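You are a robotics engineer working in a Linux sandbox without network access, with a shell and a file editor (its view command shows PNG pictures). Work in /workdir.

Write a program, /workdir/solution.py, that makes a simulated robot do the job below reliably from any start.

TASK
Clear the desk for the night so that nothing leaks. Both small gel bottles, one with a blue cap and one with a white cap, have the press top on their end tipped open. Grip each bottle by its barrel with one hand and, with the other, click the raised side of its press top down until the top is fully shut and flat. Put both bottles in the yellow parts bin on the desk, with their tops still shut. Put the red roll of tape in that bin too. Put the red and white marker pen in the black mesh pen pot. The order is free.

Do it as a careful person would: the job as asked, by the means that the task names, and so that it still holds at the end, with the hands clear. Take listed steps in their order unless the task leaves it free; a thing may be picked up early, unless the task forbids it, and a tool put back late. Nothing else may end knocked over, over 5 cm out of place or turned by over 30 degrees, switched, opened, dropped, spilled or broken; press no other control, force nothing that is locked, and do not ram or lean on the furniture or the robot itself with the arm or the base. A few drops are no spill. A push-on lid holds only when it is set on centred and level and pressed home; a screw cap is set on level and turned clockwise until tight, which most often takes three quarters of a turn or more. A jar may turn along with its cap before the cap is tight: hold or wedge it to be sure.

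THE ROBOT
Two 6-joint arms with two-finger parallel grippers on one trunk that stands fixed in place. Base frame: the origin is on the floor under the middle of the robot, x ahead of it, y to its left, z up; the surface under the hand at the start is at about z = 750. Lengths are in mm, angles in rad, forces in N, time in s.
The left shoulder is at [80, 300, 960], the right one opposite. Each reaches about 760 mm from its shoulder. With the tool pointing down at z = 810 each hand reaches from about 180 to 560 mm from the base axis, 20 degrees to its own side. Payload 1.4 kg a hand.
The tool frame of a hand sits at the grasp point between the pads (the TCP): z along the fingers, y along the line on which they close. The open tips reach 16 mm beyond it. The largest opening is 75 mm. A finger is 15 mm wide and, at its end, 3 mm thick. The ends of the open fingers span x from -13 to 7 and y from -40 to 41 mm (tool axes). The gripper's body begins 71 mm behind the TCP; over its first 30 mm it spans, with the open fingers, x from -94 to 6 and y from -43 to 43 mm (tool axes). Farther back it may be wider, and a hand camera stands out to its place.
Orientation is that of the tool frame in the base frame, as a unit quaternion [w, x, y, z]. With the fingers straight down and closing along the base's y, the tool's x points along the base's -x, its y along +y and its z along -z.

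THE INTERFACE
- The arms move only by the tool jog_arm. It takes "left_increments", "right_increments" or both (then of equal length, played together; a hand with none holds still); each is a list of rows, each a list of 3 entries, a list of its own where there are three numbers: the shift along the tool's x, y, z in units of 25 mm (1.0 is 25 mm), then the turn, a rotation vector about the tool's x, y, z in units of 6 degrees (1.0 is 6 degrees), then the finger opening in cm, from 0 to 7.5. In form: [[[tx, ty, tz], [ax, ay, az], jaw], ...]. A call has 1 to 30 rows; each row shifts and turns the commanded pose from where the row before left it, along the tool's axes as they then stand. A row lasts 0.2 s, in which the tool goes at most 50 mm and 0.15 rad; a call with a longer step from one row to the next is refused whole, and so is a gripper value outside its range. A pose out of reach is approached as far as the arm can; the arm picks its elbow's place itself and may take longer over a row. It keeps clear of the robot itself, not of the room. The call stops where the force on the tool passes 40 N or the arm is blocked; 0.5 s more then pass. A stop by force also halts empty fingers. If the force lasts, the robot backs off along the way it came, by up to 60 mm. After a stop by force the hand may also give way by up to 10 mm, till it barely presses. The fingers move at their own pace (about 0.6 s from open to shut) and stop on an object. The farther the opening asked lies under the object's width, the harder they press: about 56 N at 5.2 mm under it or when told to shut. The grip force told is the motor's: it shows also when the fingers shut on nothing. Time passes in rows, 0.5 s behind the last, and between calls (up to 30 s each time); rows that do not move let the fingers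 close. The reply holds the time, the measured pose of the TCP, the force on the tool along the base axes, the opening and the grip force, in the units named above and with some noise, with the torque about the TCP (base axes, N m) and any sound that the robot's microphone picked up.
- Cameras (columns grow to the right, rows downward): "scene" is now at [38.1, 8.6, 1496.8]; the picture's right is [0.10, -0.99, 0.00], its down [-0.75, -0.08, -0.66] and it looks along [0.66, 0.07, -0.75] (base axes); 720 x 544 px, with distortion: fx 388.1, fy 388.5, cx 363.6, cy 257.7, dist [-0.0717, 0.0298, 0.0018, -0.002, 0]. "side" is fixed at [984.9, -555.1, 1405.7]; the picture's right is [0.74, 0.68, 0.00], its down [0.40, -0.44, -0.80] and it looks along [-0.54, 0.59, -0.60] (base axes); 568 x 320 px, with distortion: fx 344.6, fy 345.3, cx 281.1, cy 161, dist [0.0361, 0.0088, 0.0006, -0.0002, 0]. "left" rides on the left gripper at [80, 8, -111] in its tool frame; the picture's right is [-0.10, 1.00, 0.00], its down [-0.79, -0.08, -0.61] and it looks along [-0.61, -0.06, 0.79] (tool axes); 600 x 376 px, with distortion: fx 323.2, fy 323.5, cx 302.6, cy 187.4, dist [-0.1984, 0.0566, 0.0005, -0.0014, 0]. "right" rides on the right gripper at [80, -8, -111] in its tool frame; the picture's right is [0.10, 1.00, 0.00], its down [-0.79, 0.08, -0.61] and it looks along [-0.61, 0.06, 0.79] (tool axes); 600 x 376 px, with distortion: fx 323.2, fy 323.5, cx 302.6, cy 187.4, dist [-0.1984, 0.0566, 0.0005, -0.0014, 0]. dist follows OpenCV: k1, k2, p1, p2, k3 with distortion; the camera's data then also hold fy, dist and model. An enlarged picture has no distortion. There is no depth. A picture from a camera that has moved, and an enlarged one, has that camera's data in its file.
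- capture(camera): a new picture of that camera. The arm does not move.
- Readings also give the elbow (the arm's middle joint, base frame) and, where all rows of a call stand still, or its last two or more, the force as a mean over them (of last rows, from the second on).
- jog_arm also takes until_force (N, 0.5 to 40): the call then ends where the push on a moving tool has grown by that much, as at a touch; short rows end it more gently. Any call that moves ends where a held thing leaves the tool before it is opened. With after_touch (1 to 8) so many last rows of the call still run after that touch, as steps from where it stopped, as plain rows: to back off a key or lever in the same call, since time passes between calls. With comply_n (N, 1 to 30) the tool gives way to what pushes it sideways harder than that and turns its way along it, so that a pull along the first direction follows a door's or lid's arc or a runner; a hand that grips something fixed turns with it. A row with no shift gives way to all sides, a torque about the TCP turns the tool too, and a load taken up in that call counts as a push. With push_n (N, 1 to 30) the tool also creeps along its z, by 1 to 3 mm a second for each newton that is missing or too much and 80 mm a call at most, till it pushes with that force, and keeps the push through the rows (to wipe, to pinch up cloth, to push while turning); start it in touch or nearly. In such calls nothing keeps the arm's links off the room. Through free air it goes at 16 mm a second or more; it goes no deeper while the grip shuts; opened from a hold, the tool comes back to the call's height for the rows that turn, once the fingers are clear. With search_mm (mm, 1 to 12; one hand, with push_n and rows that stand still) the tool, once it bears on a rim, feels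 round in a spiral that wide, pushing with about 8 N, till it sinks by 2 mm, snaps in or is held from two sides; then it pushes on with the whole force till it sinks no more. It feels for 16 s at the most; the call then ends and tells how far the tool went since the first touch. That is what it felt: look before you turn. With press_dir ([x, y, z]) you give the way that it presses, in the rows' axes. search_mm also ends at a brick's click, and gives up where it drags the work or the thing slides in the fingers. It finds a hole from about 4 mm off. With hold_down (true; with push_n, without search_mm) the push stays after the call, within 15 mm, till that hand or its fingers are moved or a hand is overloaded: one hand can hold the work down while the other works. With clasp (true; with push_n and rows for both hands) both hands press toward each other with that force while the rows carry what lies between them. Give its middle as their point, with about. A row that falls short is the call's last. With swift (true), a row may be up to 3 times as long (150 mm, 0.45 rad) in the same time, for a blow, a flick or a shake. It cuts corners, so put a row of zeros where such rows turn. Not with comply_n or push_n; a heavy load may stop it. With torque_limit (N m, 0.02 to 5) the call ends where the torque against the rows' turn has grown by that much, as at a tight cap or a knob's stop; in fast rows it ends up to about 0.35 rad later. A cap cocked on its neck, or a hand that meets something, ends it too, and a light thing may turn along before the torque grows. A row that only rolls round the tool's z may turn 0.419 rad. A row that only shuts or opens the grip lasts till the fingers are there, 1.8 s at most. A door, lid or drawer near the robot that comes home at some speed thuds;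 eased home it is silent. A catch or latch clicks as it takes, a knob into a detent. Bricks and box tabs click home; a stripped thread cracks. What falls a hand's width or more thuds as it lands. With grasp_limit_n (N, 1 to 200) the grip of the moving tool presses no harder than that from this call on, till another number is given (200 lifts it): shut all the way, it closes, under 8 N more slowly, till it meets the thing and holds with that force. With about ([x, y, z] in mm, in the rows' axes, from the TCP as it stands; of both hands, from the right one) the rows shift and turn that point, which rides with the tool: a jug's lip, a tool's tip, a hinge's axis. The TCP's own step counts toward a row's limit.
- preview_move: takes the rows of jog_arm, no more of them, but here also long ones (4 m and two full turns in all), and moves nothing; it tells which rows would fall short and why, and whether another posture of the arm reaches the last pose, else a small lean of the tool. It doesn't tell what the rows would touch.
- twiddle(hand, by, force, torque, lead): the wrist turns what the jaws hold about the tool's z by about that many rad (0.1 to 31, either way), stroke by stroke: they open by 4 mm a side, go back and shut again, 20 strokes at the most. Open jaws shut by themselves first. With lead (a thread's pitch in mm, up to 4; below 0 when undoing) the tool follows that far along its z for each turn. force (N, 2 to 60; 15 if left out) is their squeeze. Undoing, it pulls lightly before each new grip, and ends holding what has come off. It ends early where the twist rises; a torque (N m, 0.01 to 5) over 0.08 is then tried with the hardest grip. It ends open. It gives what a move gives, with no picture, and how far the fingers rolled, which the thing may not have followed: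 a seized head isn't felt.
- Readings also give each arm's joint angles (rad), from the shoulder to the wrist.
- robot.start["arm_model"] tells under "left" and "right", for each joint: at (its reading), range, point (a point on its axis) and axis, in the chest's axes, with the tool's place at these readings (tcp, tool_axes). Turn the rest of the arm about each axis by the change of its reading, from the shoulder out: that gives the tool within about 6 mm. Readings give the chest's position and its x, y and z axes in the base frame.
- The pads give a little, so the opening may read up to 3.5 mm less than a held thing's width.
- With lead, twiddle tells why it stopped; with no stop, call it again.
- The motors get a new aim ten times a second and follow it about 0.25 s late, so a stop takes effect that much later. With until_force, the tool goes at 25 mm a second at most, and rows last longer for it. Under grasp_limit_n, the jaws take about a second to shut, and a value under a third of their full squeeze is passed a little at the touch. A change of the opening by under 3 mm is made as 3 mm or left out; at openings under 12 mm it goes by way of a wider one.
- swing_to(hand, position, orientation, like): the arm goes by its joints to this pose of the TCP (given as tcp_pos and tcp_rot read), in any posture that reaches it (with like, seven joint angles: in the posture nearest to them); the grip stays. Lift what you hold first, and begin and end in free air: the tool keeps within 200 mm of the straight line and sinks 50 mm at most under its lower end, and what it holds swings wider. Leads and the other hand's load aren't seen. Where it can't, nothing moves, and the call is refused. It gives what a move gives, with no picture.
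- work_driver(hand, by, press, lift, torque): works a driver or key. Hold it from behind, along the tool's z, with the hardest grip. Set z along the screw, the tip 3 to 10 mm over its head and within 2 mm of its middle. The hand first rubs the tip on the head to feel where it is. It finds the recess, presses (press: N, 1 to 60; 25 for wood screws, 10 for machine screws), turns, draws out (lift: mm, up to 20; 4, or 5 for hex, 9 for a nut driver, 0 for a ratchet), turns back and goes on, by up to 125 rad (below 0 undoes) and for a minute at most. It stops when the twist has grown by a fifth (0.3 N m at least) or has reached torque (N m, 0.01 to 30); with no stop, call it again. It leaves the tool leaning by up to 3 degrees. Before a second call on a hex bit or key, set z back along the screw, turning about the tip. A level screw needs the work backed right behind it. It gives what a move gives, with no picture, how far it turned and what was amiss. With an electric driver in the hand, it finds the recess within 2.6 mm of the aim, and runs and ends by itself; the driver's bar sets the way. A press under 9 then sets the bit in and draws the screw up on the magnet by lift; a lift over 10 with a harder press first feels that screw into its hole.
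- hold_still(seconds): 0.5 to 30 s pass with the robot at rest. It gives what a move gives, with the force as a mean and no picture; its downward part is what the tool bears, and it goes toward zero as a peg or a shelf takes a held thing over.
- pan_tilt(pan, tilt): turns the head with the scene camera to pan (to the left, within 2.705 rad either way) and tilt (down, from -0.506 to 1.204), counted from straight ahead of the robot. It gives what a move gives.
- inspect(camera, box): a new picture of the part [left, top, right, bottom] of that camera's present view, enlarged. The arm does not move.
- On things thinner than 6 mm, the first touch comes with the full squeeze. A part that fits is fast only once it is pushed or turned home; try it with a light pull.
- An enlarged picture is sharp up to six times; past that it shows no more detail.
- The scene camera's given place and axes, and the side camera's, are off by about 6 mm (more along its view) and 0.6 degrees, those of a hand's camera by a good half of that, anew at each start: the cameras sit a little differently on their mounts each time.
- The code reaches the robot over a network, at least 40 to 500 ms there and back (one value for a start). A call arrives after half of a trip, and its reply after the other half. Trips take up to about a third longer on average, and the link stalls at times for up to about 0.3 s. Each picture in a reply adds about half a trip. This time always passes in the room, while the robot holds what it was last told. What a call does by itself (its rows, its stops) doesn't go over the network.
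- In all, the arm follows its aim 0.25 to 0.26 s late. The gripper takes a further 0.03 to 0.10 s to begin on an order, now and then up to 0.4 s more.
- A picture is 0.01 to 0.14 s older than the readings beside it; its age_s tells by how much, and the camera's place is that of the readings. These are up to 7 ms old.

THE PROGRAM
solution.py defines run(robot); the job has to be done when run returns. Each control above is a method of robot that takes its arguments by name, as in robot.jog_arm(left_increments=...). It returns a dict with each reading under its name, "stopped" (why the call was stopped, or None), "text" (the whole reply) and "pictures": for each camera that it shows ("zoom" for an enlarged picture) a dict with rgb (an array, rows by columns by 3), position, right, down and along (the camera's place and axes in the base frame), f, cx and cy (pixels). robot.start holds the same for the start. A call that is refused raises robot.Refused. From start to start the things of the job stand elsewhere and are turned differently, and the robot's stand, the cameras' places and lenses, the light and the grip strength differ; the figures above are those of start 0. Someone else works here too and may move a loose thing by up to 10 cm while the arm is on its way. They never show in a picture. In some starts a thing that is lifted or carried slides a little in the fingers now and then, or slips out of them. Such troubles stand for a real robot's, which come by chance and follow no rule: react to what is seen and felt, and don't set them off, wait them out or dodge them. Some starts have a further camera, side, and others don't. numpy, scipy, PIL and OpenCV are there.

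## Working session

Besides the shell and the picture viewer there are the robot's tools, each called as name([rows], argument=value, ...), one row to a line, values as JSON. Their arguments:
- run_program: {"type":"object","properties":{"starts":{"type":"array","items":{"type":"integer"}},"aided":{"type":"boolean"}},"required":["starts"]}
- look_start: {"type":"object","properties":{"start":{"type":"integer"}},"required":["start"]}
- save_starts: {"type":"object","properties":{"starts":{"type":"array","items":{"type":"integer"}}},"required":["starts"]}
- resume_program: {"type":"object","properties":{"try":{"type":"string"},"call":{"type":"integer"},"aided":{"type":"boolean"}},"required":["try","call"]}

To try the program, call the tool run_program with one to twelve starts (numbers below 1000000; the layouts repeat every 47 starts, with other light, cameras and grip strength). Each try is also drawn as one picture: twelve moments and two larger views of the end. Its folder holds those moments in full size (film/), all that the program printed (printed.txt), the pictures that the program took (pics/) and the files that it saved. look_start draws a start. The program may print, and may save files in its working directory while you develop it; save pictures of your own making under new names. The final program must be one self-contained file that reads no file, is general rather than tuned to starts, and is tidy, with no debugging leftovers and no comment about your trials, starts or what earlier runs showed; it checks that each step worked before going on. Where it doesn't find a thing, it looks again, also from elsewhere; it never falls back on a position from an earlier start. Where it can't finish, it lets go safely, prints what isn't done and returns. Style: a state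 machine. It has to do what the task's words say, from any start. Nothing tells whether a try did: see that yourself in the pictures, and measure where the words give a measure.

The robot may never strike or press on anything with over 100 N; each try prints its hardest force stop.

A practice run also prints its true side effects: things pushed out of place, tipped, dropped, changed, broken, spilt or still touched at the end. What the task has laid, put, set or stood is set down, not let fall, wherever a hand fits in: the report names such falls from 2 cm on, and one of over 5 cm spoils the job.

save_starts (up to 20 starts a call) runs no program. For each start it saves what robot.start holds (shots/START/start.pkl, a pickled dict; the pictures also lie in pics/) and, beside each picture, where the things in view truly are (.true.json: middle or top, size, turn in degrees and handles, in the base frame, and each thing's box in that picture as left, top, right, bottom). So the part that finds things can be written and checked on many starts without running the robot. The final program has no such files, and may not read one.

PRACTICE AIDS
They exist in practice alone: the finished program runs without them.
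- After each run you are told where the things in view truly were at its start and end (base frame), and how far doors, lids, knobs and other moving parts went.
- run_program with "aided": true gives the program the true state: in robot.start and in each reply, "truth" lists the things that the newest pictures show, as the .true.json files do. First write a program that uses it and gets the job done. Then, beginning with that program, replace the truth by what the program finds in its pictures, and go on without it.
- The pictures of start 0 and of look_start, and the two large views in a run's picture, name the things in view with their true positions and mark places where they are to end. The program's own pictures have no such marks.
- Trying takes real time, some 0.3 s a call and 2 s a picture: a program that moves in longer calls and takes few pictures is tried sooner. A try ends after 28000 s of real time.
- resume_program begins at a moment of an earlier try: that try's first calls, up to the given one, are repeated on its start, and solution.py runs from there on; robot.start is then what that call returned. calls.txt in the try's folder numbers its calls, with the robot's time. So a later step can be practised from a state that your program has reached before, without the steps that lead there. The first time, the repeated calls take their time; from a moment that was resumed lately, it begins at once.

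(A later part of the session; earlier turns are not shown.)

```bash
cd /workdir; cat src/f_plan.py
```

```text
# ----------------------------------------------------------------- planning

IMPOSSIBLE = 1000.0
APPROACH, SAG = 55.0, 18.0
PRESS_LEVERS = (8.5, 12.0, 5.5)

# A way to hold a thing: the opening before the grip and after it, the squeeze, and the width while it is held.
Hold = namedtuple("Hold", "name open free squeeze least most")
BY_CAP = Hold("cap", 48.0, 38.0, 20.0, 19.0, 27.0)
BY_FACES = Hold("faces", 50.0, 50.0, 12.0, 20.0, 31.0)
BY_BARREL = Hold("barrel", 50.0, 40.0, 15.0, 19.0, 31.0)
BY_FLANKS = Hold("flanks", 60.0, 52.0, 20.0, 31.0, 42.0)
BY_WALL = Hold("wall", 40.0, 35.0, 25.0, 10.0, 19.0)
ACROSS = Hold("across", 75.0, 75.0, 20.0, 55.0, 66.0)
BY_SHAFT = Hold("shaft", 42.0, 36.0, 25.0, 13.0, 22.0)
BY_RIM = {"bin": Hold("rim", 44.0, 30.0, 50.0, 0.8, 16.0), "pot": Hold("rim", 30.0, 20.0, 20.0, 0.5, 9.0)}

# A pick and place: the tool at and before the grip, at and above the release, and the thing at rest.
Move = namedtuple("Move", "arm thing hold cost take before spot put above rest")
# A slide over the desk: the tool at and before the pinch, and the tool and the container on the way.
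Slide = namedtuple("Slide", "arm thing hold cost take before hand track")
# A place to shut a bottle: the holding tool at and before the grip, the bottle's pose, the pressing tool's axes.
Station = namedtuple("Station", "arm thing hold cost take before stand turn")


def holds_for(thing):
    """The ways to hold a thing, the safest first: a bottle that slides out of a barrel grip is caught by its cap."""
    if thing.held:
        return [thing.hold]
    if thing.kind == "bottle":
        return [BY_CAP, BY_FLANKS] if thing.tip else [BY_BARREL, BY_CAP]
    return [BY_WALL, ACROSS] if thing.kind == "tape" else [BY_SHAFT]


def park_pose(arm):
    return frame([380, 400 * SIDE[arm.side], 1060], pointing(0.26 * SIDE[arm.side], 0.61))


def barrier(lack, slope):
    """No cost while nothing is lacking, else prohibitive and growing."""
    return np.where(lack > 0, IMPOSSIBLE + slope * lack, 0.0)


def staged(cheap, dear, most=350):
    """Add a slow cost to the best candidates of a quick one; the rest count as impossible."""
    chosen = np.argsort(cheap)[:most]
    chosen = chosen[cheap[chosen] < IMPOSSIBLE]
    total = cheap + 4 * IMPOSSIBLE
    if len(chosen):
        total[chosen] = cheap[chosen] + dear(chosen)
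    return total


def way_out(pose, upward, length, count):
    """Poses on a straight line away from tool poses, between backward (0) and upward (1)."""
    way = unit(upward[:, None] * UP - (1 - upward[:, None]) * pose[:, :3, 2])
    along = np.linspace(0, 1, count)[:, None] * (way * np.reshape(length(way), (-1, 1)))[:, None]
    return shifted(pose[:, None], along)


def lowest(pose, balls):
    return (pose[..., 2, :3] @ balls[:, :3].T - balls[:, 3]).min(-1) + pose[..., 2, 3]


def rim_of(container):
    return DESK + 2 * REST_HEIGHT[container.kind] if container else DESK


def refined(q):
    """Sequences of postures (..., steps, 6) with a further posture in each gap."""
    twice = np.repeat(q, 2, -2)
    return (twice[..., 1:, :] + twice[..., :-1, :]) / 2


def tilt_of(pose):
    return np.arccos(np.clip(pose[..., 2, 2], -1, 1))


class Planner:
    """Finds poses and paths that keep the joints in range and the arms off everything."""

    def __init__(self, world):
        self.world = world
        self.rng = np.random.default_rng(0)
        self.found = defaultdict(list)
        self.brush = 0.0

    def search_again(self, task, cost, bounds, *effort):
        """A search that also tries what was found for the same kind of task before."""
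        x, price = search(cost, bounds, self.rng, *effort, hints=self.found[task][-12:])
        self.found[task].append(x[0])
        return x, price

    @staticmethod
    def joint_cost(arm, q):
        """Cost of sequences of postures (..., steps, 6) for coming near a joint's end."""
        room = arm.room(q).min(-1)
        return barrier(-room, 500) + 120 * np.maximum(0.2 - room, 0)

    def gaps(self, balls, skip=(), near=(), other=None, hollow=()):
        """Clearances of ball sets (..., n, 4): desk, trunk, the other arm if given, things, clutter.

        Things that are near by intent need less room, and so do flat things while they may be brushed aside.
        Containers count as solid unless they are named as hollow.
        """
        shape, flat = balls.shape[:-1], balls.reshape(-1, 4)
        low = np.flatnonzero(flat[:, 2] - flat[:, 3] < DESK + 170)
        some = flat[low]
        bottom = some[:, 2] - some[:, 3]

        def least(chosen, distance):
            full = np.full(len(flat), ROOMY)
            full[chosen] = np.minimum(distance, ROOMY)
            return full.reshape(shape).min(-1)

        gaps = [least(low, 2 * (bottom - DESK) + 12), least(slice(None), trunk_gap(flat))]
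        if other:
            theirs = other.balls(other.q, other.width)
            close = np.flatnonzero(((flat[:, :3] > theirs[:, :3].min(0) - 130)
                                    & (flat[:, :3] < theirs[:, :3].max(0) + 130)).all(1))
            between = (cdist(flat[close, :3], theirs[:, :3]) - theirs[:, 3]).min(1) - flat[close, 3]
            gaps.append(least(close, between - 14))
        for thing in self.world.standing():
            if thing not in skip:
                distance = distance_to((PRISMS if thing in hollow else SOLIDS)[thing.kind], thing.pose, some)
                gaps.append(least(low, distance + (6 if thing in near else self.brush * thing.is_flat)))
        gaps.append(least(low, np.maximum(self.world.clutter[map_cells(some)] - some[:, 3],
                                          bottom - DESK - CLUTTER_HEIGHT)))
        return np.stack(gaps, -1)

    @staticmethod
    def crowding(gaps, need=6.0):
        """Cost of clearances (..., steps, obstacles); clutter is only guessed, so it forbids nothing."""
        tight = ((ROOMY - np.maximum(gaps, 0)) / 6) ** 2
        return (barrier(need - gaps[..., :-1].min((-1, -2)), 10) + tight.max(-2).sum(-1) + tight.mean(-2).sum(-1)
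                + 8 * np.clip(5 - gaps[..., -1].min(-1), 0, 25))

    @staticmethod
    def body(arm, q, jaw, thing=None, grip=None, sag=0.0):
        """Balls of an arm and of the thing that it holds, whose pose in the tool frame is grip."""
        if thing is None:
            return arm.balls(q, jaw)
        held = shifted(arm.pose_at(q) @ (thing.grip if grip is None else grip), -sag * UP)
        return np.concatenate([arm.balls(q, jaw), moved_balls(held, BALLS[thing.kind])], -2)

    # ---- free paths

    def path(self, arm, goal):
        """A joint path to the goal posture through two points on the way; a load is kept low, but free to sag."""
        start, load, jaw = arm.q, arm.load, max(arm.width, arm.jaw)
        travel = np.linalg.norm(np.diff(arm.balls(np.linspace(start, goal, 6), jaw)[..., :3], axis=0), axis=-1)
        count = int(np.clip(travel.sum(0).max() / 75, 2, 12))

        def postures(x):
            corners = np.linspace(start, goal, 4) + np.pad(x.reshape(-1, 2, 6), ((0, 0), (1, 1), (0, 0)))
            part = np.arange(1, count + 1)[:, None] / count
            return (corners[:, :-1, None] + np.diff(corners, axis=1)[:, :, None] * part).reshape(len(x), -1, 6)

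        def cost(x):
            q = postures(x)
            ends = min(arm.room(np.array([start, goal])).min(), 0)
            cheap = barrier(ends - 0.005 - arm.room(q).min(-1), 500) + 6 * (x * x).sum(1) ** 0.5
            if load:
                held = arm.pose_at(q) @ load.grip
                tilts, heights = tilt_of(held), held[..., 2, 3]
                cheap += 0.25 * np.maximum(heights.max(1) - np.maximum(heights[:, 0], heights[:, -1]), 0)
                if load.kind == "bottle":
                    cheap += 150 * np.maximum(tilts.max(1) - np.maximum(tilts[:, 0], tilts[:, -1]) - 0.2, 0)

            def dear(i):
                gaps = self.gaps(self.body(arm, q[i], jaw, load, sag=SAG), other=arm.other)
                return self.crowding(np.minimum(gaps + relief, ROOMY), 8.0) + 3 * np.mean(
                    ((ROOMY - np.minimum(gaps, ROOMY)) / 6) ** 2, 1).sum(-1)
            return staged(cheap, dear, 60)

        end_gaps = self.gaps(self.body(arm, np.array([start, goal]), jaw, load, sag=SAG), other=arm.other)
        steps = np.arange(1, 3 * count + 1)[:, None]
        relief = np.maximum(np.maximum(ROOMY - end_gaps[0], 0) * 0.5 ** (steps - 1),
                            np.maximum(ROOMY - end_gaps[1], 0) * 0.5 ** (3 * count - steps))
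        best = np.zeros((1, 12))
        price = cost(best)[0]
        spread = np.tile([0.25, 0.55, 0.55, 0.55, 0.35, 0.4], 2)
        for scale in (0.5, 1.0, 1.5):
            if price < (12 if scale == 0.5 else 150):
                break
            x, new_price = search(cost, np.outer(spread * scale, [-1, 1]), self.rng, 120, 5, 3)
            if new_price < price:
                best, price = x, new_price
        if price >= IMPOSSIBLE:
            raise Trouble(f"no free path for the {arm.side} arm")
        return postures(best)[0]

    def escape(self, arm):
        """A pose a short, straight way up and away from whatever a hand is near."""
        def poses(x):
            way = unit(np.c_[x[:, :2], np.ones(len(x))])
            return shifted(arm.pose, way[:, None] * np.linspace(10, 60, 6)[:, None])

        def cost(x):
            q = arm.joints_for(poses(x))
            gaps = self.gaps(self.body(arm, q, arm.width, arm.load), other=arm.other, hollow=self.world.standing())
            return ((np.maximum(15 - gaps[..., :-1], 0) ** 2).sum((1, 2)) + 5 * (x * x).sum(1)
                    + barrier(-0.03 - arm.room(q).min(1), 500))
        return poses(search(cost, [(-1.5, 1.5)] * 2, self.rng, 150, 2, 3)[0])[0, -1]

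    def aside(self, arm):
        """A posture high at the arm's own side, in which its load leans about as it does now."""
        def postures(x):
            turn = spin("z", x[:, 3]) @ arm.pose[:3, :3] @ spin("y", x[:, 4])
            return arm.joints_for(frame(park_pose(arm)[:3, 3] + x[:, :3], turn))[:, None]

        def cost(x):
            q = postures(x)
            cheap = self.joint_cost(arm, q) + np.linalg.norm(x * [1, 1, 1, 60, 400], axis=1) / 10
            return staged(cheap, lambda i: self.crowding(self.gaps(self.body(arm, q[i], arm.width, arm.load))), 100)

        bounds = [(-60, 160), (-90, 90), (-120, 20), (-3.3, 3.3), (-0.7, 0.7)]
        return postures(search(cost, bounds, self.rng, 3000, 4)[0])[0, 0]

    def fits(self, move):
        """Whether a held thing can be taken straight from above to the release pose of a corrected move."""
        arm, way = move.arm, move.above[:3, 3] - move.put[:3, 3]
        q = arm.joints_for(shifted(move.put, np.linspace(0, 1, 9)[:, None] * way))
        gaps = self.gaps(self.body(arm, q, move.hold.free, move.thing), hollow=[move.spot.container])
        return arm.room(q).min() > -0.025 and gaps[:, :-1].min() > 3

    # ---- grips

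    @staticmethod
    def grips(thing, hold, x):
        """Tool poses that grip a thing, and their cost, from four numbers between -1 and 1."""
        a, b, c, d = x.T
        if thing.kind == "tape":
            pitch = 0.38 + 0.38 * b
            turn = pointing(3.3 * a, pitch)
            rim = thing.pose[:3, 3] + 9.5 * UP + 23.5 * (hold is BY_WALL) * np.sign(c)[:, None] * turn[:, :, 1]
            at_rim = np.c_[np.interp(pitch, [0, 0.35, 0.75], [-4.9, -2.4, -1.0]), 0 * pitch,
                           np.interp(pitch, [0, 0.35], [2.0, 4.5])]
            pose = frame(rim - (turn @ at_rim[..., None])[..., 0], turn)
            cost = 12 * pitch ** 2 + 40 * (hold is ACROSS)
        elif thing.kind == "bottle" and not thing.tip:
            pitch = 0.4 + 0.95 * b
            lowest_point, heading = (35, 3.3 * a) if hold is BY_CAP else (9, np.pi * (c > 0) + 0.25 * a)
            height = lowest_point + 16 * np.cos(pitch) + 7 * np.abs(np.sin(pitch))
            pose = thing.pose @ frame(height[:, None] * UP, pointing(heading, pitch))
            cost = 6 * pitch ** 2 + (50 if hold is BY_CAP else 15 * a ** 2)
        else:
            if thing.kind == "marker":
                axis = thing.pose[:3, 0] * np.where(d > 0, 1, -1)[:, None]
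                along = 16 + 32 * np.abs(d)
                pitch, cost = 0.3 + 0.7 * b, 0.3 * np.abs(along - 36)
            else:
                axis = thing.pose[:3, 2] * np.ones((len(x), 1))
                along = 45 + 0 * d if hold is BY_CAP else -8 + 20 * d
                pitch, cost = 1.0 * b, 0 * d
            lean = 0.2 * a
            heading = np.arctan2(-axis[:, 1], -axis[:, 0])
            turn = spin("z", heading) @ spin("x", lean) @ pointing(0 * a, pitch, np.pi * (c > 0))
            pose = frame(thing.pose[:3, 3] + axis * along[:, None] - turn @ [0, 0, 6.0], turn)
            cost = cost + 10 * pitch ** 2 + 900 * lean ** 2
        fingers = hand_balls("left", hold.open)[:30]
        rise = np.maximum(DESK + 1 - lowest(pose, fingers), 0)
        return shifted(pose, rise[:, None] * UP), cost + barrier(rise - 6, 10)

    def move(self, arm, thing, hold, spot, effort=1, ignore=()):
        """Plan to take a thing, unless it is held already, to a spot."""
        shape = BALLS[thing.kind]
        reach = rim_of(thing.inside) + 25 - thing.pose[2, 3] if thing.inside else APPROACH

        def build(x):
            if thing.held:
                take, cost = np.repeat((thing.pose @ inverse(thing.grip))[None], len(x), 0), 0.0
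            else:
                take, cost = self.grips(thing, hold, x[:, :4])
            grip = inverse(take) @ thing.pose
            rest, rest_cost = spot.poses(thing, x[:, 6:], grip)
            depth = np.maximum(rim_of(spot.container) + 14 - lowest(rest, shape), 35)
            come = way_out(take, 0.6 * x[:, 4], lambda way: reach / np.maximum(way[:, 2], 0.65 if thing.inside else 1), 4)
            leave = way_out(rest @ inverse(grip), x[:, 5], lambda way: depth / np.maximum(way[:, 2], 0.65), 9)
            return come, leave, grip, rest, cost + rest_cost

        def cost(x):
            come, leave, grip, _, cheap = build(x)
            q_come = arm.joints_for(np.concatenate([come, shifted(come[:, :1], 30 * UP)], 1))
            q_leave = arm.joints_for(leave)
            cheap = cheap + self.joint_cost(arm, q_leave) + (0 if thing.held else self.joint_cost(arm, q_come))
            cheap += 60 * thing.failed_grips.count((arm, hold))
            cheap += 110 * (hold is BY_CAP and not thing.tip and spot.container is not None)
            cheap += barrier(rim_of(spot.container) + 10 - lowest(leave[:, -1] @ grip, shape), 10)

            def dear(i):
                leaving = self.body(arm, q_leave[i], hold.free, thing, grip[i, None])
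                total = self.crowding(self.gaps(leaving, [thing], hollow=[spot.container]))
                total += barrier(4 - self.gaps(leaving[:, -1], [thing])[:, :-1].min(1), 10)
                if not thing.held:
                    total += self.crowding(self.gaps(arm.balls(q_come[i, :4], hold.open), ignore, [thing], None, [thing.inside]))
                    as_read = arm_balls(arm.side, q_come[i, 0] - arm.offsets, hold.open)
                    total += barrier(2 - trunk_gap(as_read.reshape(-1, 4)).reshape(len(i), -1).min(1), 10)
                return total
            return staged(cheap, dear)

        bounds = [(-1, 1)] * 4 + [(0, 1), (0.2, 1)] + spot.bounds(thing)
        x, price = self.search_again((arm, hold, type(spot)), cost, bounds, 12000 * effort, 6 + 2 * effort, 10 * effort)
        come, leave, _, rest, _ = build(x)
        return Move(arm, thing, hold, price, come[0, 0], come[0, -1], spot, leave[0, 0], leave[0, -1], rest[0])

    def slide(self, arm, thing, wish, ignore=()):
        """Plan to pinch the rim of a container and slide it to where wish(poses) is least.

        A wall that is pinched askew swings into line with the fingers as they close.
        """
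        hold, part = BY_RIM[thing.kind], np.linspace(0, 1, 7)[:, None]
        skip = [thing, *ignore, *(other for other in self.world.standing() if other.inside is thing)]

        def build(x):
            if thing.kind == "bin":
                back = np.abs(x[:, 0]) < 0.33
                rim = np.where(back[:, None], np.c_[42 * x[:, 1], 111 + 0 * back],
                               np.c_[71 * np.sign(x[:, 0]), 88 * x[:, 1]])
                heading = np.where(back, 0, np.pi / 2) + np.pi * (x[:, 2] > 0)
                askew = np.sign(x[:, 11]) * np.maximum(np.abs(x[:, 11]) - 0.4, 0) * ~back
                cost = 12.0 * back + 150 * np.abs(askew)
            else:
                rim = 39 * np.c_[np.cos(3.3 * x[:, 0]), np.sin(3.3 * x[:, 0])]
                heading, askew, cost = 3.3 * x[:, 0] + np.pi / 2 + np.pi * (x[:, 2] > 0), 0 * x[:, 0], 0.0
            height = REST_HEIGHT[thing.kind] - x[:, 12] + 16 * np.cos(x[:, 3]) + 7 * np.sin(x[:, 3])
            pinch = frame(np.c_[rim, height], pointing(heading, x[:, 3]))
            take = thing.pose @ frame(pinch[:, :3, 3], pointing(heading + askew, x[:, 3]))
            lined_up = take @ inverse(pinch)
            start = np.c_[lined_up[:, :2, 3], askew + yaw_of(thing.pose)]
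            end = x[:, 5:8] + [*thing.pose[:2, 3], yaw_of(thing.pose)]
            steps = start[:, None] + (end - start)[:, None] * part + 4 * part * (1 - part) * x[:, None, 8:11]
            track = resting(thing.kind, steps[..., 2], steps)
            cost += (20 - x[:, 12]) ** 2 + np.linalg.norm(np.diff(steps * [1, 1, 90], axis=1), axis=-1).sum(1) / 8
            return way_out(take, x[:, 4], lambda way: 45, 3), track, pinch, cost

        def cost(x):
            come, track, pinch, cheap = build(x)
            hand = track @ pinch[:, None]
            leave = shifted(hand[:, -1:], (come[:, -1, :3, 3] - come[:, 0, :3, 3])[:, None])
            q = arm.joints_for(np.concatenate([come, hand, leave], 1))
            cheap = cheap + self.joint_cost(arm, q) + wish(track[:, -1])

            def dear(i):
                total = self.crowding(self.gaps(arm.balls(q[i, :3], hold.open), ignore, [thing], hollow=[thing]))
                total += self.crowding(self.gaps(arm.balls(refined(q[i, 3:]), hold.open), skip))
                walls = refined(moved_balls(track[i], BALLS[thing.kind]).swapaxes(1, 2)).swapaxes(1, 2)
                total += self.crowding((self.gaps(walls, skip) + relief)[..., 1:])
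                return total + self.world.off_desk(thing.kind, track[i]).max(1)
            return staged(cheap, dear, 200)

        relief = np.maximum(8 - self.gaps(moved_balls(thing.pose, BALLS[thing.kind]), skip), 0)
        bounds = [(-1, 1)] * 3 + [(0.2, 1.3), (0.4, 1), (-260, 260), (-260, 260), (-1.2, 1.2),
                                  (-70, 70), (-70, 70), (-0.4, 0.4), (-1.1, 1.1), (13, 21)]
        x, price = self.search_again((arm, thing), cost, bounds, 40000, 12)
        come, track, pinch, _ = build(x)
        return Slide(arm, thing, hold, price, come[0, 0], come[0, -1], track[0] @ pinch[0], track[0])

    def viewpoint(self, arm, target, wish):
        """Plan a posture high over the things from which the hand's camera sees a point."""
        def build(x):
            axes = pointing(x[:, 0], np.pi / 2 - x[:, 1], x[:, 2])
            camera = frame(target - axes[:, :, 2] * x[:, 3:4], axes @ spin("x", -x[:, 4]))
            return camera, arm.joints_for(camera @ inverse(arm.mount))

        def cost(x):
            camera, q = build(x)
            cheap = self.joint_cost(arm, q[:, None]) + wish(camera, q) + x[:, 3] / 12

            def dear(i):
                balls = arm.balls(q[i, None], WIDEST_JAW)
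                low = (balls[:, 0, :, 2] - balls[:, 0, :, 3]).min(1)
                return self.crowding(self.gaps(balls, other=arm.other), 25.0) + barrier(DESK + 150 - low, 5)
            return staged(cheap, dear, 200)

        x, price = search(cost, [(-3.3, 3.3), (0.5, 1.45), (-3.3, 3.3), (260, 460), (0.05, 0.3)], self.rng, 8000, 5)
        if price >= IMPOSSIBLE:
            raise Trouble(f"the {arm.side} hand has no way to look there")
        return build(x)[1][0]

    def station(self, holder, bottle, wish=None):
        """Plan a barrel grip and a press, where the bottle stands or, given a wish, on a new place.

        The long edge of the shut fingertips is laid across the raised rim of the top, its outer end a little lower.
        """
        presser = holder.other

        def build(x):
            stand = resting("bottle", x[:, 9], x[:, 7:10]) if wish else np.repeat(bottle.pose[None], len(x), 0)
            take = stand @ frame(x[:, 2:3] * UP, pointing(np.pi * (x[:, 0] > 0), x[:, 1], np.pi))
            outward = np.sign(x[:, 3] + 1e-9)
            turn = (spin("z", yaw_of(stand) + outward * np.pi / 2 + x[:, 4]) @ spin("y", outward * x[:, 10])
                    @ spin("x", np.pi + outward * np.where(x[:, 0] > 0, -x[:, 5], x[:, 5])))
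            return stand, way_out(take, 0.5 * x[:, 6], lambda way: APPROACH, 3), self.press_pose(stand, turn)

        def cost(x):
            stand, come, press = build(x)
            q_hold = holder.joints_for(come)
            q_press = presser.joints_for(shifted(press[:, None], np.outer([-8, 10, 45], UP)))
            cheap = self.joint_cost(holder, q_hold) + self.joint_cost(presser, q_press)
            cheap += 60 * x[:, 4] ** 2 + 30 * (x[:, 5] - 0.6) ** 2 + 900 * (x[:, 10] - 0.08) ** 2
            cheap += 0.1 * np.maximum(distance_from(shoulder(presser.side), stand) - 430, 0)
            cheap += sum(70 * (arm is holder) * (distance_from(place, stand) < 50) for arm, place in bottle.failed_at)
            if wish:
                cheap += wish(stand) + self.world.off_desk("bottle", stand)

            def dear(i):
                pressing = presser.balls(q_press[i], 0)
                total = self.crowding(self.gaps(holder.balls(q_hold[i], BY_FACES.open), [bottle]))
                total += self.crowding(self.gaps(pressing, [bottle]))
                total += self.crowding(self.gaps(moved_balls(stand[i, None], BALLS["bottle"]), [bottle])[..., 1:], 12.0)
                lack = (np.array([14, 24, 24]) - gap_between(pressing, holder.balls(q_hold[i, :1], 25))).max(1)
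                aim = q_press[i, 0] - presser.offsets + PRESS_FORCE * presser.bend(q_press[i, 0])
                held = arm_balls(holder.side, q_hold[i, 0] - holder.offsets, 25)
                total += 4 * np.maximum(14 - gap_between(arm_balls(presser.side, aim, 0), held), 0)
                return total + barrier(lack, 10) + 3 * np.maximum(lack + 12, 0)
            return staged(cheap, dear, 200)

        bounds = [(-1, 1), (0.65, 1.0), (0, 17), (-1, 1), (-0.5, 0.5), (0.6, 1.1), (0, 1),
                  (300, 640), (-230, 260), (-3.3, 3.3), (0.0, 0.22)]
        x, price = self.search_again(holder, cost, bounds, 60000 if wish else 6000, 9)
        stand, come, press = build(x)
        return Station(holder, bottle, BY_FACES, price, come[0, 0], come[0, -1], stand[0], press[0, :3, :3])

    @staticmethod
    def press_pose(stand, turn, lever=PRESS_LEVERS[0]):
        """The tool pose in which the end of the lower finger touches a top that lies flat."""
        tip = turn[..., 0] * 0.5 - turn[..., 1] * 3.5 * np.sign(turn[..., 2:, 1]) + turn[..., 2] * 14
        return frame(carry(stand, np.array([[0, lever, CAP_TOP]]))[..., 0, :] - tip, turn)


class InBin:
    """Anywhere on the floor of the bin; flat things may be let go aslant, no higher than most_fall."""

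    def __init__(self, container, most_fall):
        self.container, self.most_fall = container, most_fall

    def bounds(self, thing):
        return [(-50, 50), (-95, 95), (-3.3, 3.3), (-0.7, 0.7), (-0.7, 0.7), (0, self.most_fall), (-1, 1)]

    def poses(self, thing, x, grip):
        tip = thing.tip * (x[:, 6] > 0)
        flat = (tip != 0) | (thing.kind == "tape")
        rest = resting(thing.kind, x[:, 2], carry(self.container.pose, x[:, :3] * [1, 1, 0]), tip, CONTAINER_FLOOR)
        pose = frame(rest[:, :3, 3], spin("x", x[:, 3] * flat) @ spin("y", x[:, 4] * flat) @ rest[:, :3, :3])
        fall = (CONTAINER_FLOOR + x[:, 5] - lowest(pose, BALLS[thing.kind])) * flat
        return shifted(pose, fall[:, None] * UP), 4 * fall + barrier(fall - self.most_fall - 0.5, 10)


class InPot:
    """Standing on the floor of the pot, with the end far from the fingers down."""

    def __init__(self, container):
        self.container = container

    def bounds(self, thing):
        return [(-14, 14), (-14, 14), (-3.3, 3.3), (-0.3, 0.3), (-0.3, 0.3)]

    def poses(self, thing, x, grip):
        up_end = np.sign(inverse(grip)[:, 0, 3])
        turn = spin("x", x[:, 3]) @ spin("y", x[:, 4]) @ spin("z", x[:, 2]) @ spin("y", -up_end * np.pi / 2)
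        pose = frame(self.container.pose[:3, 3] + np.c_[x[:, :2], 0 * x[:, 0]], turn)
        pose[:, 2, 3] += CONTAINER_FLOOR + 2 - lowest(pose, BALLS[thing.kind])
        return pose, 60 * (x[:, 3] ** 2 + x[:, 4] ** 2)


class OnDesk:
    """Resting on a free part of the desk; wish(poses) prices the places."""

    def __init__(self, world, wish, around=(480, 50, 0, 0), spread=(260, 330, 3.3, 1)):
        self.world, self.wish, self.container = world, wish, None
        self.around, self.spread = np.array(around, float), np.array(spread, float)

    def bounds(self, thing):
        return list(zip(self.around - self.spread, self.around + self.spread))

    def poses(self, thing, x, grip):
        tip = thing.tip * (x[:, 3] > 0)
        pose = resting(thing.kind, x[:, 2], x[:, :3], tip)
        return pose, self.wish(pose) + self.world.off_desk(thing.kind, pose) + 150 * np.abs(tip)
```

```bash
cd /workdir; cat src/g_job.py
```

```text
# ------------------------------------------------------------ what to do next

GOOD_ENOUGH = 170.0
LEAST_FALL, MOST_FALL, MOST_BRUSH = 12.0, 38.0, 14.0
MIDDLE = np.array([440.0, 0.0])
FOOTPRINT = defaultdict(lambda: np.zeros((1, 3)), marker=np.outer([-55, 0, 55], [1, 0, 0]),
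                        bin=np.array([[x, y, 0] for x in (-45, 45) for y in (-90, 0, 90)]))
CLEAR_OF = {"bottle": 47.0, "tape": 59.0, "marker": 48.0, "pot": 68.0, "bin": 68.0}


def cheapest(plans):
    """The cheapest of the plans, or None if none is possible."""
    return min((plan for plan in plans if plan and plan.cost < IMPOSSIBLE), key=lambda plan: plan.cost, default=None)


def displacement(pose, poses):
    """How far poses are shifted and turned from a pose on the desk."""
    return distance_from(pose[:2, 3], poses), np.abs(wrap(yaw_of(poses) - yaw_of(pose)))


def overreach(side, flat, poses):
    """By how much poses of the bin are too far for an arm to set a flat or an upright thing on its floor."""
    far = distance_from(shoulder(side), poses)
    askew = np.arccos(np.clip(((poses[..., :2, 3] - shoulder(side)[:2]) * poses[..., :2, 1]).sum(-1) / far, -1, 1))
    return far - np.interp(askew, [0.5, 1.05, 1.5], [660, 620, 585] if flat else [715, 690, 670])


@contextmanager
def supposing(poses):
    """Plan for a while as if things had these poses."""
    actual = {thing: thing.pose for thing in poses}
    for thing in poses:
        thing.pose = poses[thing]
    yield
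    for thing in poses:
        thing.pose = actual[thing]


def apart(pose, other):
    shift, turn = displacement(pose, other)
    return shift > 40 or turn > 0.44


def astray(container):
    return apart(container.home, container.pose)


class Strategy:
    """Chooses the next Move, Slide or Station from the state of things."""

    def __init__(self, world, planner):
        self.world, self.planner, self.arms = world, planner, list(world.arms.values())
        self.tape, self.marker, self.pot, self.bin = (world.things[name] for name in ("tape", "marker", "pot", "bin"))
        self.bottles = [world.things["blue bottle"], world.things["white bottle"]]
        self.most_fall = LEAST_FALL

    def loosen(self):
        """In a dead end, allow more than before."""
        self.most_fall = min(self.most_fall + 12, MOST_FALL)
        self.planner.brush = min(self.planner.brush + 7, MOST_BRUSH)
        for thing in self.world.things.values():
            thing.handled = min(thing.handled, 2)

    def goal(self, thing):
        """The container that a thing is ready to go into, if any."""
        if thing.is_container or thing.to_press:
            return None
        return self.pot if thing is self.marker else self.bin

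    def stowed(self, thing):
        return thing.inside is not None and thing.inside is self.goal(thing)

    def left_to_do(self):
        tasks = [f"shut the {bottle.name}" for bottle in self.bottles if not bottle.shut]
        tasks += [f"put the {thing.name} away" for thing in (*self.bottles, self.tape, self.marker)
                  if not self.stowed(thing)]
        return tasks + [f"put the {box.name} back" for box in (self.bin, self.pot)
                        if box.pose is not None and astray(box)]

    def next_plan(self):
        return next(filter(None, self.options()), None)

    def options(self):
        """Plans for the open tasks, most urgent first; None where a task can't be done just now."""
        for arm in self.arms:
            if arm.load:
                yield self.placing(arm)
                return
        known = [thing for thing in self.world.standing() if not self.stowed(thing)]
        bottles = sorted((bottle for bottle in self.bottles if bottle in known),
                         key=lambda bottle: (bottle.to_press, distance_from(MIDDLE, bottle.pose)))
        if self.bin in known and self.tape in known:
            yield self.stowing(self.tape)
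        for bottle in bottles:
            if bottle.to_press:
                plan = self.shutting(bottle)
                if not (plan and plan.cost < GOOD_ENOUGH) and self.bin in known and astray(self.bin):
                    yield self.putting_back(self.bin)
                yield plan
            elif self.bin in known:
                yield self.stowing(bottle)
        strays = [box for box in (self.bin, self.pot) if box in known and astray(box)]
        if strays and self.marker in known:
            with supposing({box: box.home for box in strays}):
                boxed_in = not self.fetching(self.marker)
            yield boxed_in and self.fetching(self.marker)
        for box in strays:
            yield self.putting_back(box)
        if self.marker in known and self.pot in known:
            yield self.stowing(self.marker)

    def spot_for(self, thing, extra_fall=0.0):
        return InPot(self.pot) if thing is self.marker else InBin(self.bin, self.most_fall + extra_fall)

    def moving(self, thing, spot, ignore=()):
        """The best move of a thing to a spot; further holds are tried only if the usual one is poor."""
        best = None
        for hold in holds_for(thing):
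            if not (best and best.cost < GOOD_ENOUGH / 2):
                best = cheapest([best, *(self.planner.move(arm, thing, hold, spot, ignore=ignore) for arm in self.arms)])
        return best

    def placing(self, arm):
        """Where a thing that is in the hand can go: into its container, or else onto the desk."""
        thing, goal = arm.load, self.goal(arm.load)
        spots = [self.spot_for(thing, 6.0)] if goal and goal.pose is not None and not arm.to_calibrate else []
        moves = (self.planner.move(arm, thing, thing.hold, spot, 2) for spot in [*spots, self.handy(thing, arm.side)])
        return next((move for move in moves if move.cost < IMPOSSIBLE), None)

    def loose(self, but):
        """The things that could be moved out of the way, the handiest first."""
        return [thing for thing in (self.marker, self.tape, *self.bottles, self.pot, self.bin)
                if thing.pose is not None and not thing.inside and thing not in but]

    def stowing(self, thing):
        """Into the container at once, by way of the middle of the desk, or after fetching the bin."""
        spot = self.spot_for(thing)
        direct = self.moving(thing, spot)
        if direct and direct.cost < GOOD_ENOUGH:
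            return direct
        first = self.fetching(thing)
        if not (direct or first):
            return self.freeing(thing)
        if thing.tip:
            return direct or first
        best = cheapest([direct, first and thing.handled < 6 and self.relayed(first, spot)])
        if spot.container is self.bin and self.bin.handled < 6 and not (best and best.cost < GOOD_ENOUGH + 50):
            return self.fetching_bin(thing) or best
        return best

    def handy(self, thing, side):
        """The middle of the desk, where both arms reach, and this one easily."""
        def wish(poses):
            way = unit(poses[:, :2, 3] - shoulder(side)[:2])
            across = (way * poses[:, :2, 1]).sum(1) * (thing is not self.tape)
            cap_away = (way * poses[:, :2, 2]).sum(1)
            return 0.3 * distance_from(MIDDLE + [0, 70 * SIDE[side]], poses) + 40 * across ** 2 + 40 * cap_away
        return OnDesk(self.world, wish)

    def fetching(self, thing, ignore=()):
        """The best move of a thing to a handy place for the arm that is nearer to its container."""
        container = self.pot if thing is self.marker else self.bin
        side = "left" if container.pose is None or container.pose[1, 3] > 0 else "right"
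        return self.moving(thing, self.handy(thing, side), ignore)

    def relayed(self, first, spot):
        """A first move, priced by the move to the spot that could follow it."""
        with supposing({first.thing: first.rest}):
            second = self.moving(first.thing, spot)
        return second and first._replace(cost=second.cost + 50)

    def unblocking(self, others, attempt, waiting=()):
        """Clear away one or two of the other things, without which attempt(blockers) gives a plan."""
        enough = set()
        for blockers in [*combinations(others, 1), *combinations(others, 2)]:
            later = enough.isdisjoint(blockers) and attempt(blockers)
            plan = later and self.clearing(blockers[0], [*waiting, later])
            if plan:
                return plan
            enough.update(blockers if later and len(blockers) == 1 else ())
        return None

    def freeing(self, thing):
        """Clear away what keeps the hands from gripping a thing."""
        near = [other for other in self.loose([thing]) if distance_from(thing.pose[:2, 3], other.pose) < 250]
        return self.unblocking(near, lambda blockers: self.fetching(thing, blockers))

    def fetching_bin(self, thing):
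        """Slide the bin nearer, to where the thing can be set on its floor."""
        def too_far(poses):
            return np.array([overreach(side, thing is self.tape, poses) for side in SIDE])

        now = too_far(self.bin.pose).min()
        relay = np.array([[np.clip(distance_from(shoulder(side), thing.pose) - 540, 0, 60) / 2] for side in SIDE])
        for allowed in sorted({min(12, now - 30), min(75, now - 30)}):
            def wish(poses):
                far = too_far(poses)
                return barrier(far.min(0) - allowed, 5) + (1.5 * np.maximum(far - min(0, now - 55), 0) + relay).min(0)

            plan = self.sliding(self.bin, wish)
            if plan and plan.thing is self.bin:
                with supposing({self.bin: plan.track[-1]}):
                    boxed_in = not self.fetching(thing)
                plan = boxed_in and self.clearing(thing, [plan]) or plan
            if plan:
                return plan
        return None

    def putting_back(self, container):
        """Slide a container home, or else to an earlier stop on its way from there."""
        def toward(goal):
            def wish(poses):
                shift, turn = displacement(goal, poses)
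                return 3 * shift + 250 * turn + barrier(np.maximum(shift - 32, 100 * (turn - 0.37)), 10)
            return self.sliding(container, wish)

        goals = takewhile(lambda goal: apart(goal, container.pose), [container.home, *container.stops])
        return next(filter(None, map(toward, goals)), None)

    def sliding(self, container, wish, waiting=()):
        """Slide a container, or first clear away what blocks it, but nothing that the waiting plans are for."""
        def slide(arms, ignore):
            return cheapest(self.planner.slide(arm, container, wish, ignore) for arm in arms)

        others = self.loose([container, *(later.thing for later in waiting)])
        plan = slide(self.arms, [])
        unblocked = not plan and slide(self.arms, others)
        return plan or unblocked and self.unblocking(others, lambda blockers: slide([unblocked.arm], blockers), waiting)

    def clearing(self, thing, waiting):
        """Get a thing out of the way of the moves and slides that wait for this."""
        if thing.handled >= 4:
            return None
        swept = []
        for later in waiting:
            hand = hand_balls(later.arm.side, later.hold.open)
            swept += [moved_balls(np.array([later.take, later.before]), hand)]
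            if isinstance(later, Slide):
                swept += [moved_balls(later.hand, hand), moved_balls(later.track, BALLS[later.thing.kind])]
        swept = np.concatenate([balls.reshape(-1, 4) for balls in swept])
        swept = cKDTree(swept[swept[:, 2] < DESK + 2 * REST_HEIGHT[thing.kind] + 40, :2])

        def wish(poses):
            room = swept.query(carry(poses, FOOTPRINT[thing.kind])[..., :2], distance_upper_bound=120)[0].min(1)
            lack = CLEAR_OF[thing.kind] - room
            return barrier(lack, 5) + 0.8 * np.maximum(lack + 50, 0) + 0.1 * distance_from(thing.pose[:2, 3], poses)

        if thing.is_container:
            return self.sliding(thing, wish, waiting)
        away = self.moving(thing, InPot(self.pot)) if thing is self.marker and self.pot.pose is not None else None
        return away or self.moving(thing, OnDesk(self.world, wish))

    def shutting(self, bottle):
        """Hold and press where the bottle stands, or first take it to where both hands can."""
        stay = None if bottle.tip or bottle.inside else cheapest(self.planner.station(arm, bottle) for arm in self.arms)
        if stay and (stay.cost < GOOD_ENOUGH or bottle.handled >= 3):
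            return stay
        if bottle.handled >= 8:
            return None
        stations = [self.planner.station(arm, bottle, lambda poses: 0.05 * distance_from(bottle.pose[:2, 3], poses))
                    for arm in self.arms]
        moves = []
        for station in stations:
            if station.cost < (stay.cost - 50 if stay else IMPOSSIBLE):
                spot = OnDesk(self.world, lambda poses: 0, [*station.stand[:2, 3], yaw_of(station.stand), 0], 0)
                move = self.moving(bottle, spot)
                moves.append(move and move._replace(cost=move.cost + station.cost))
        plan = cheapest(moves) or stay
        if plan is None and cheapest(stations):
            plan = self.fetching(bottle) or self.freeing(bottle)
        return plan
```

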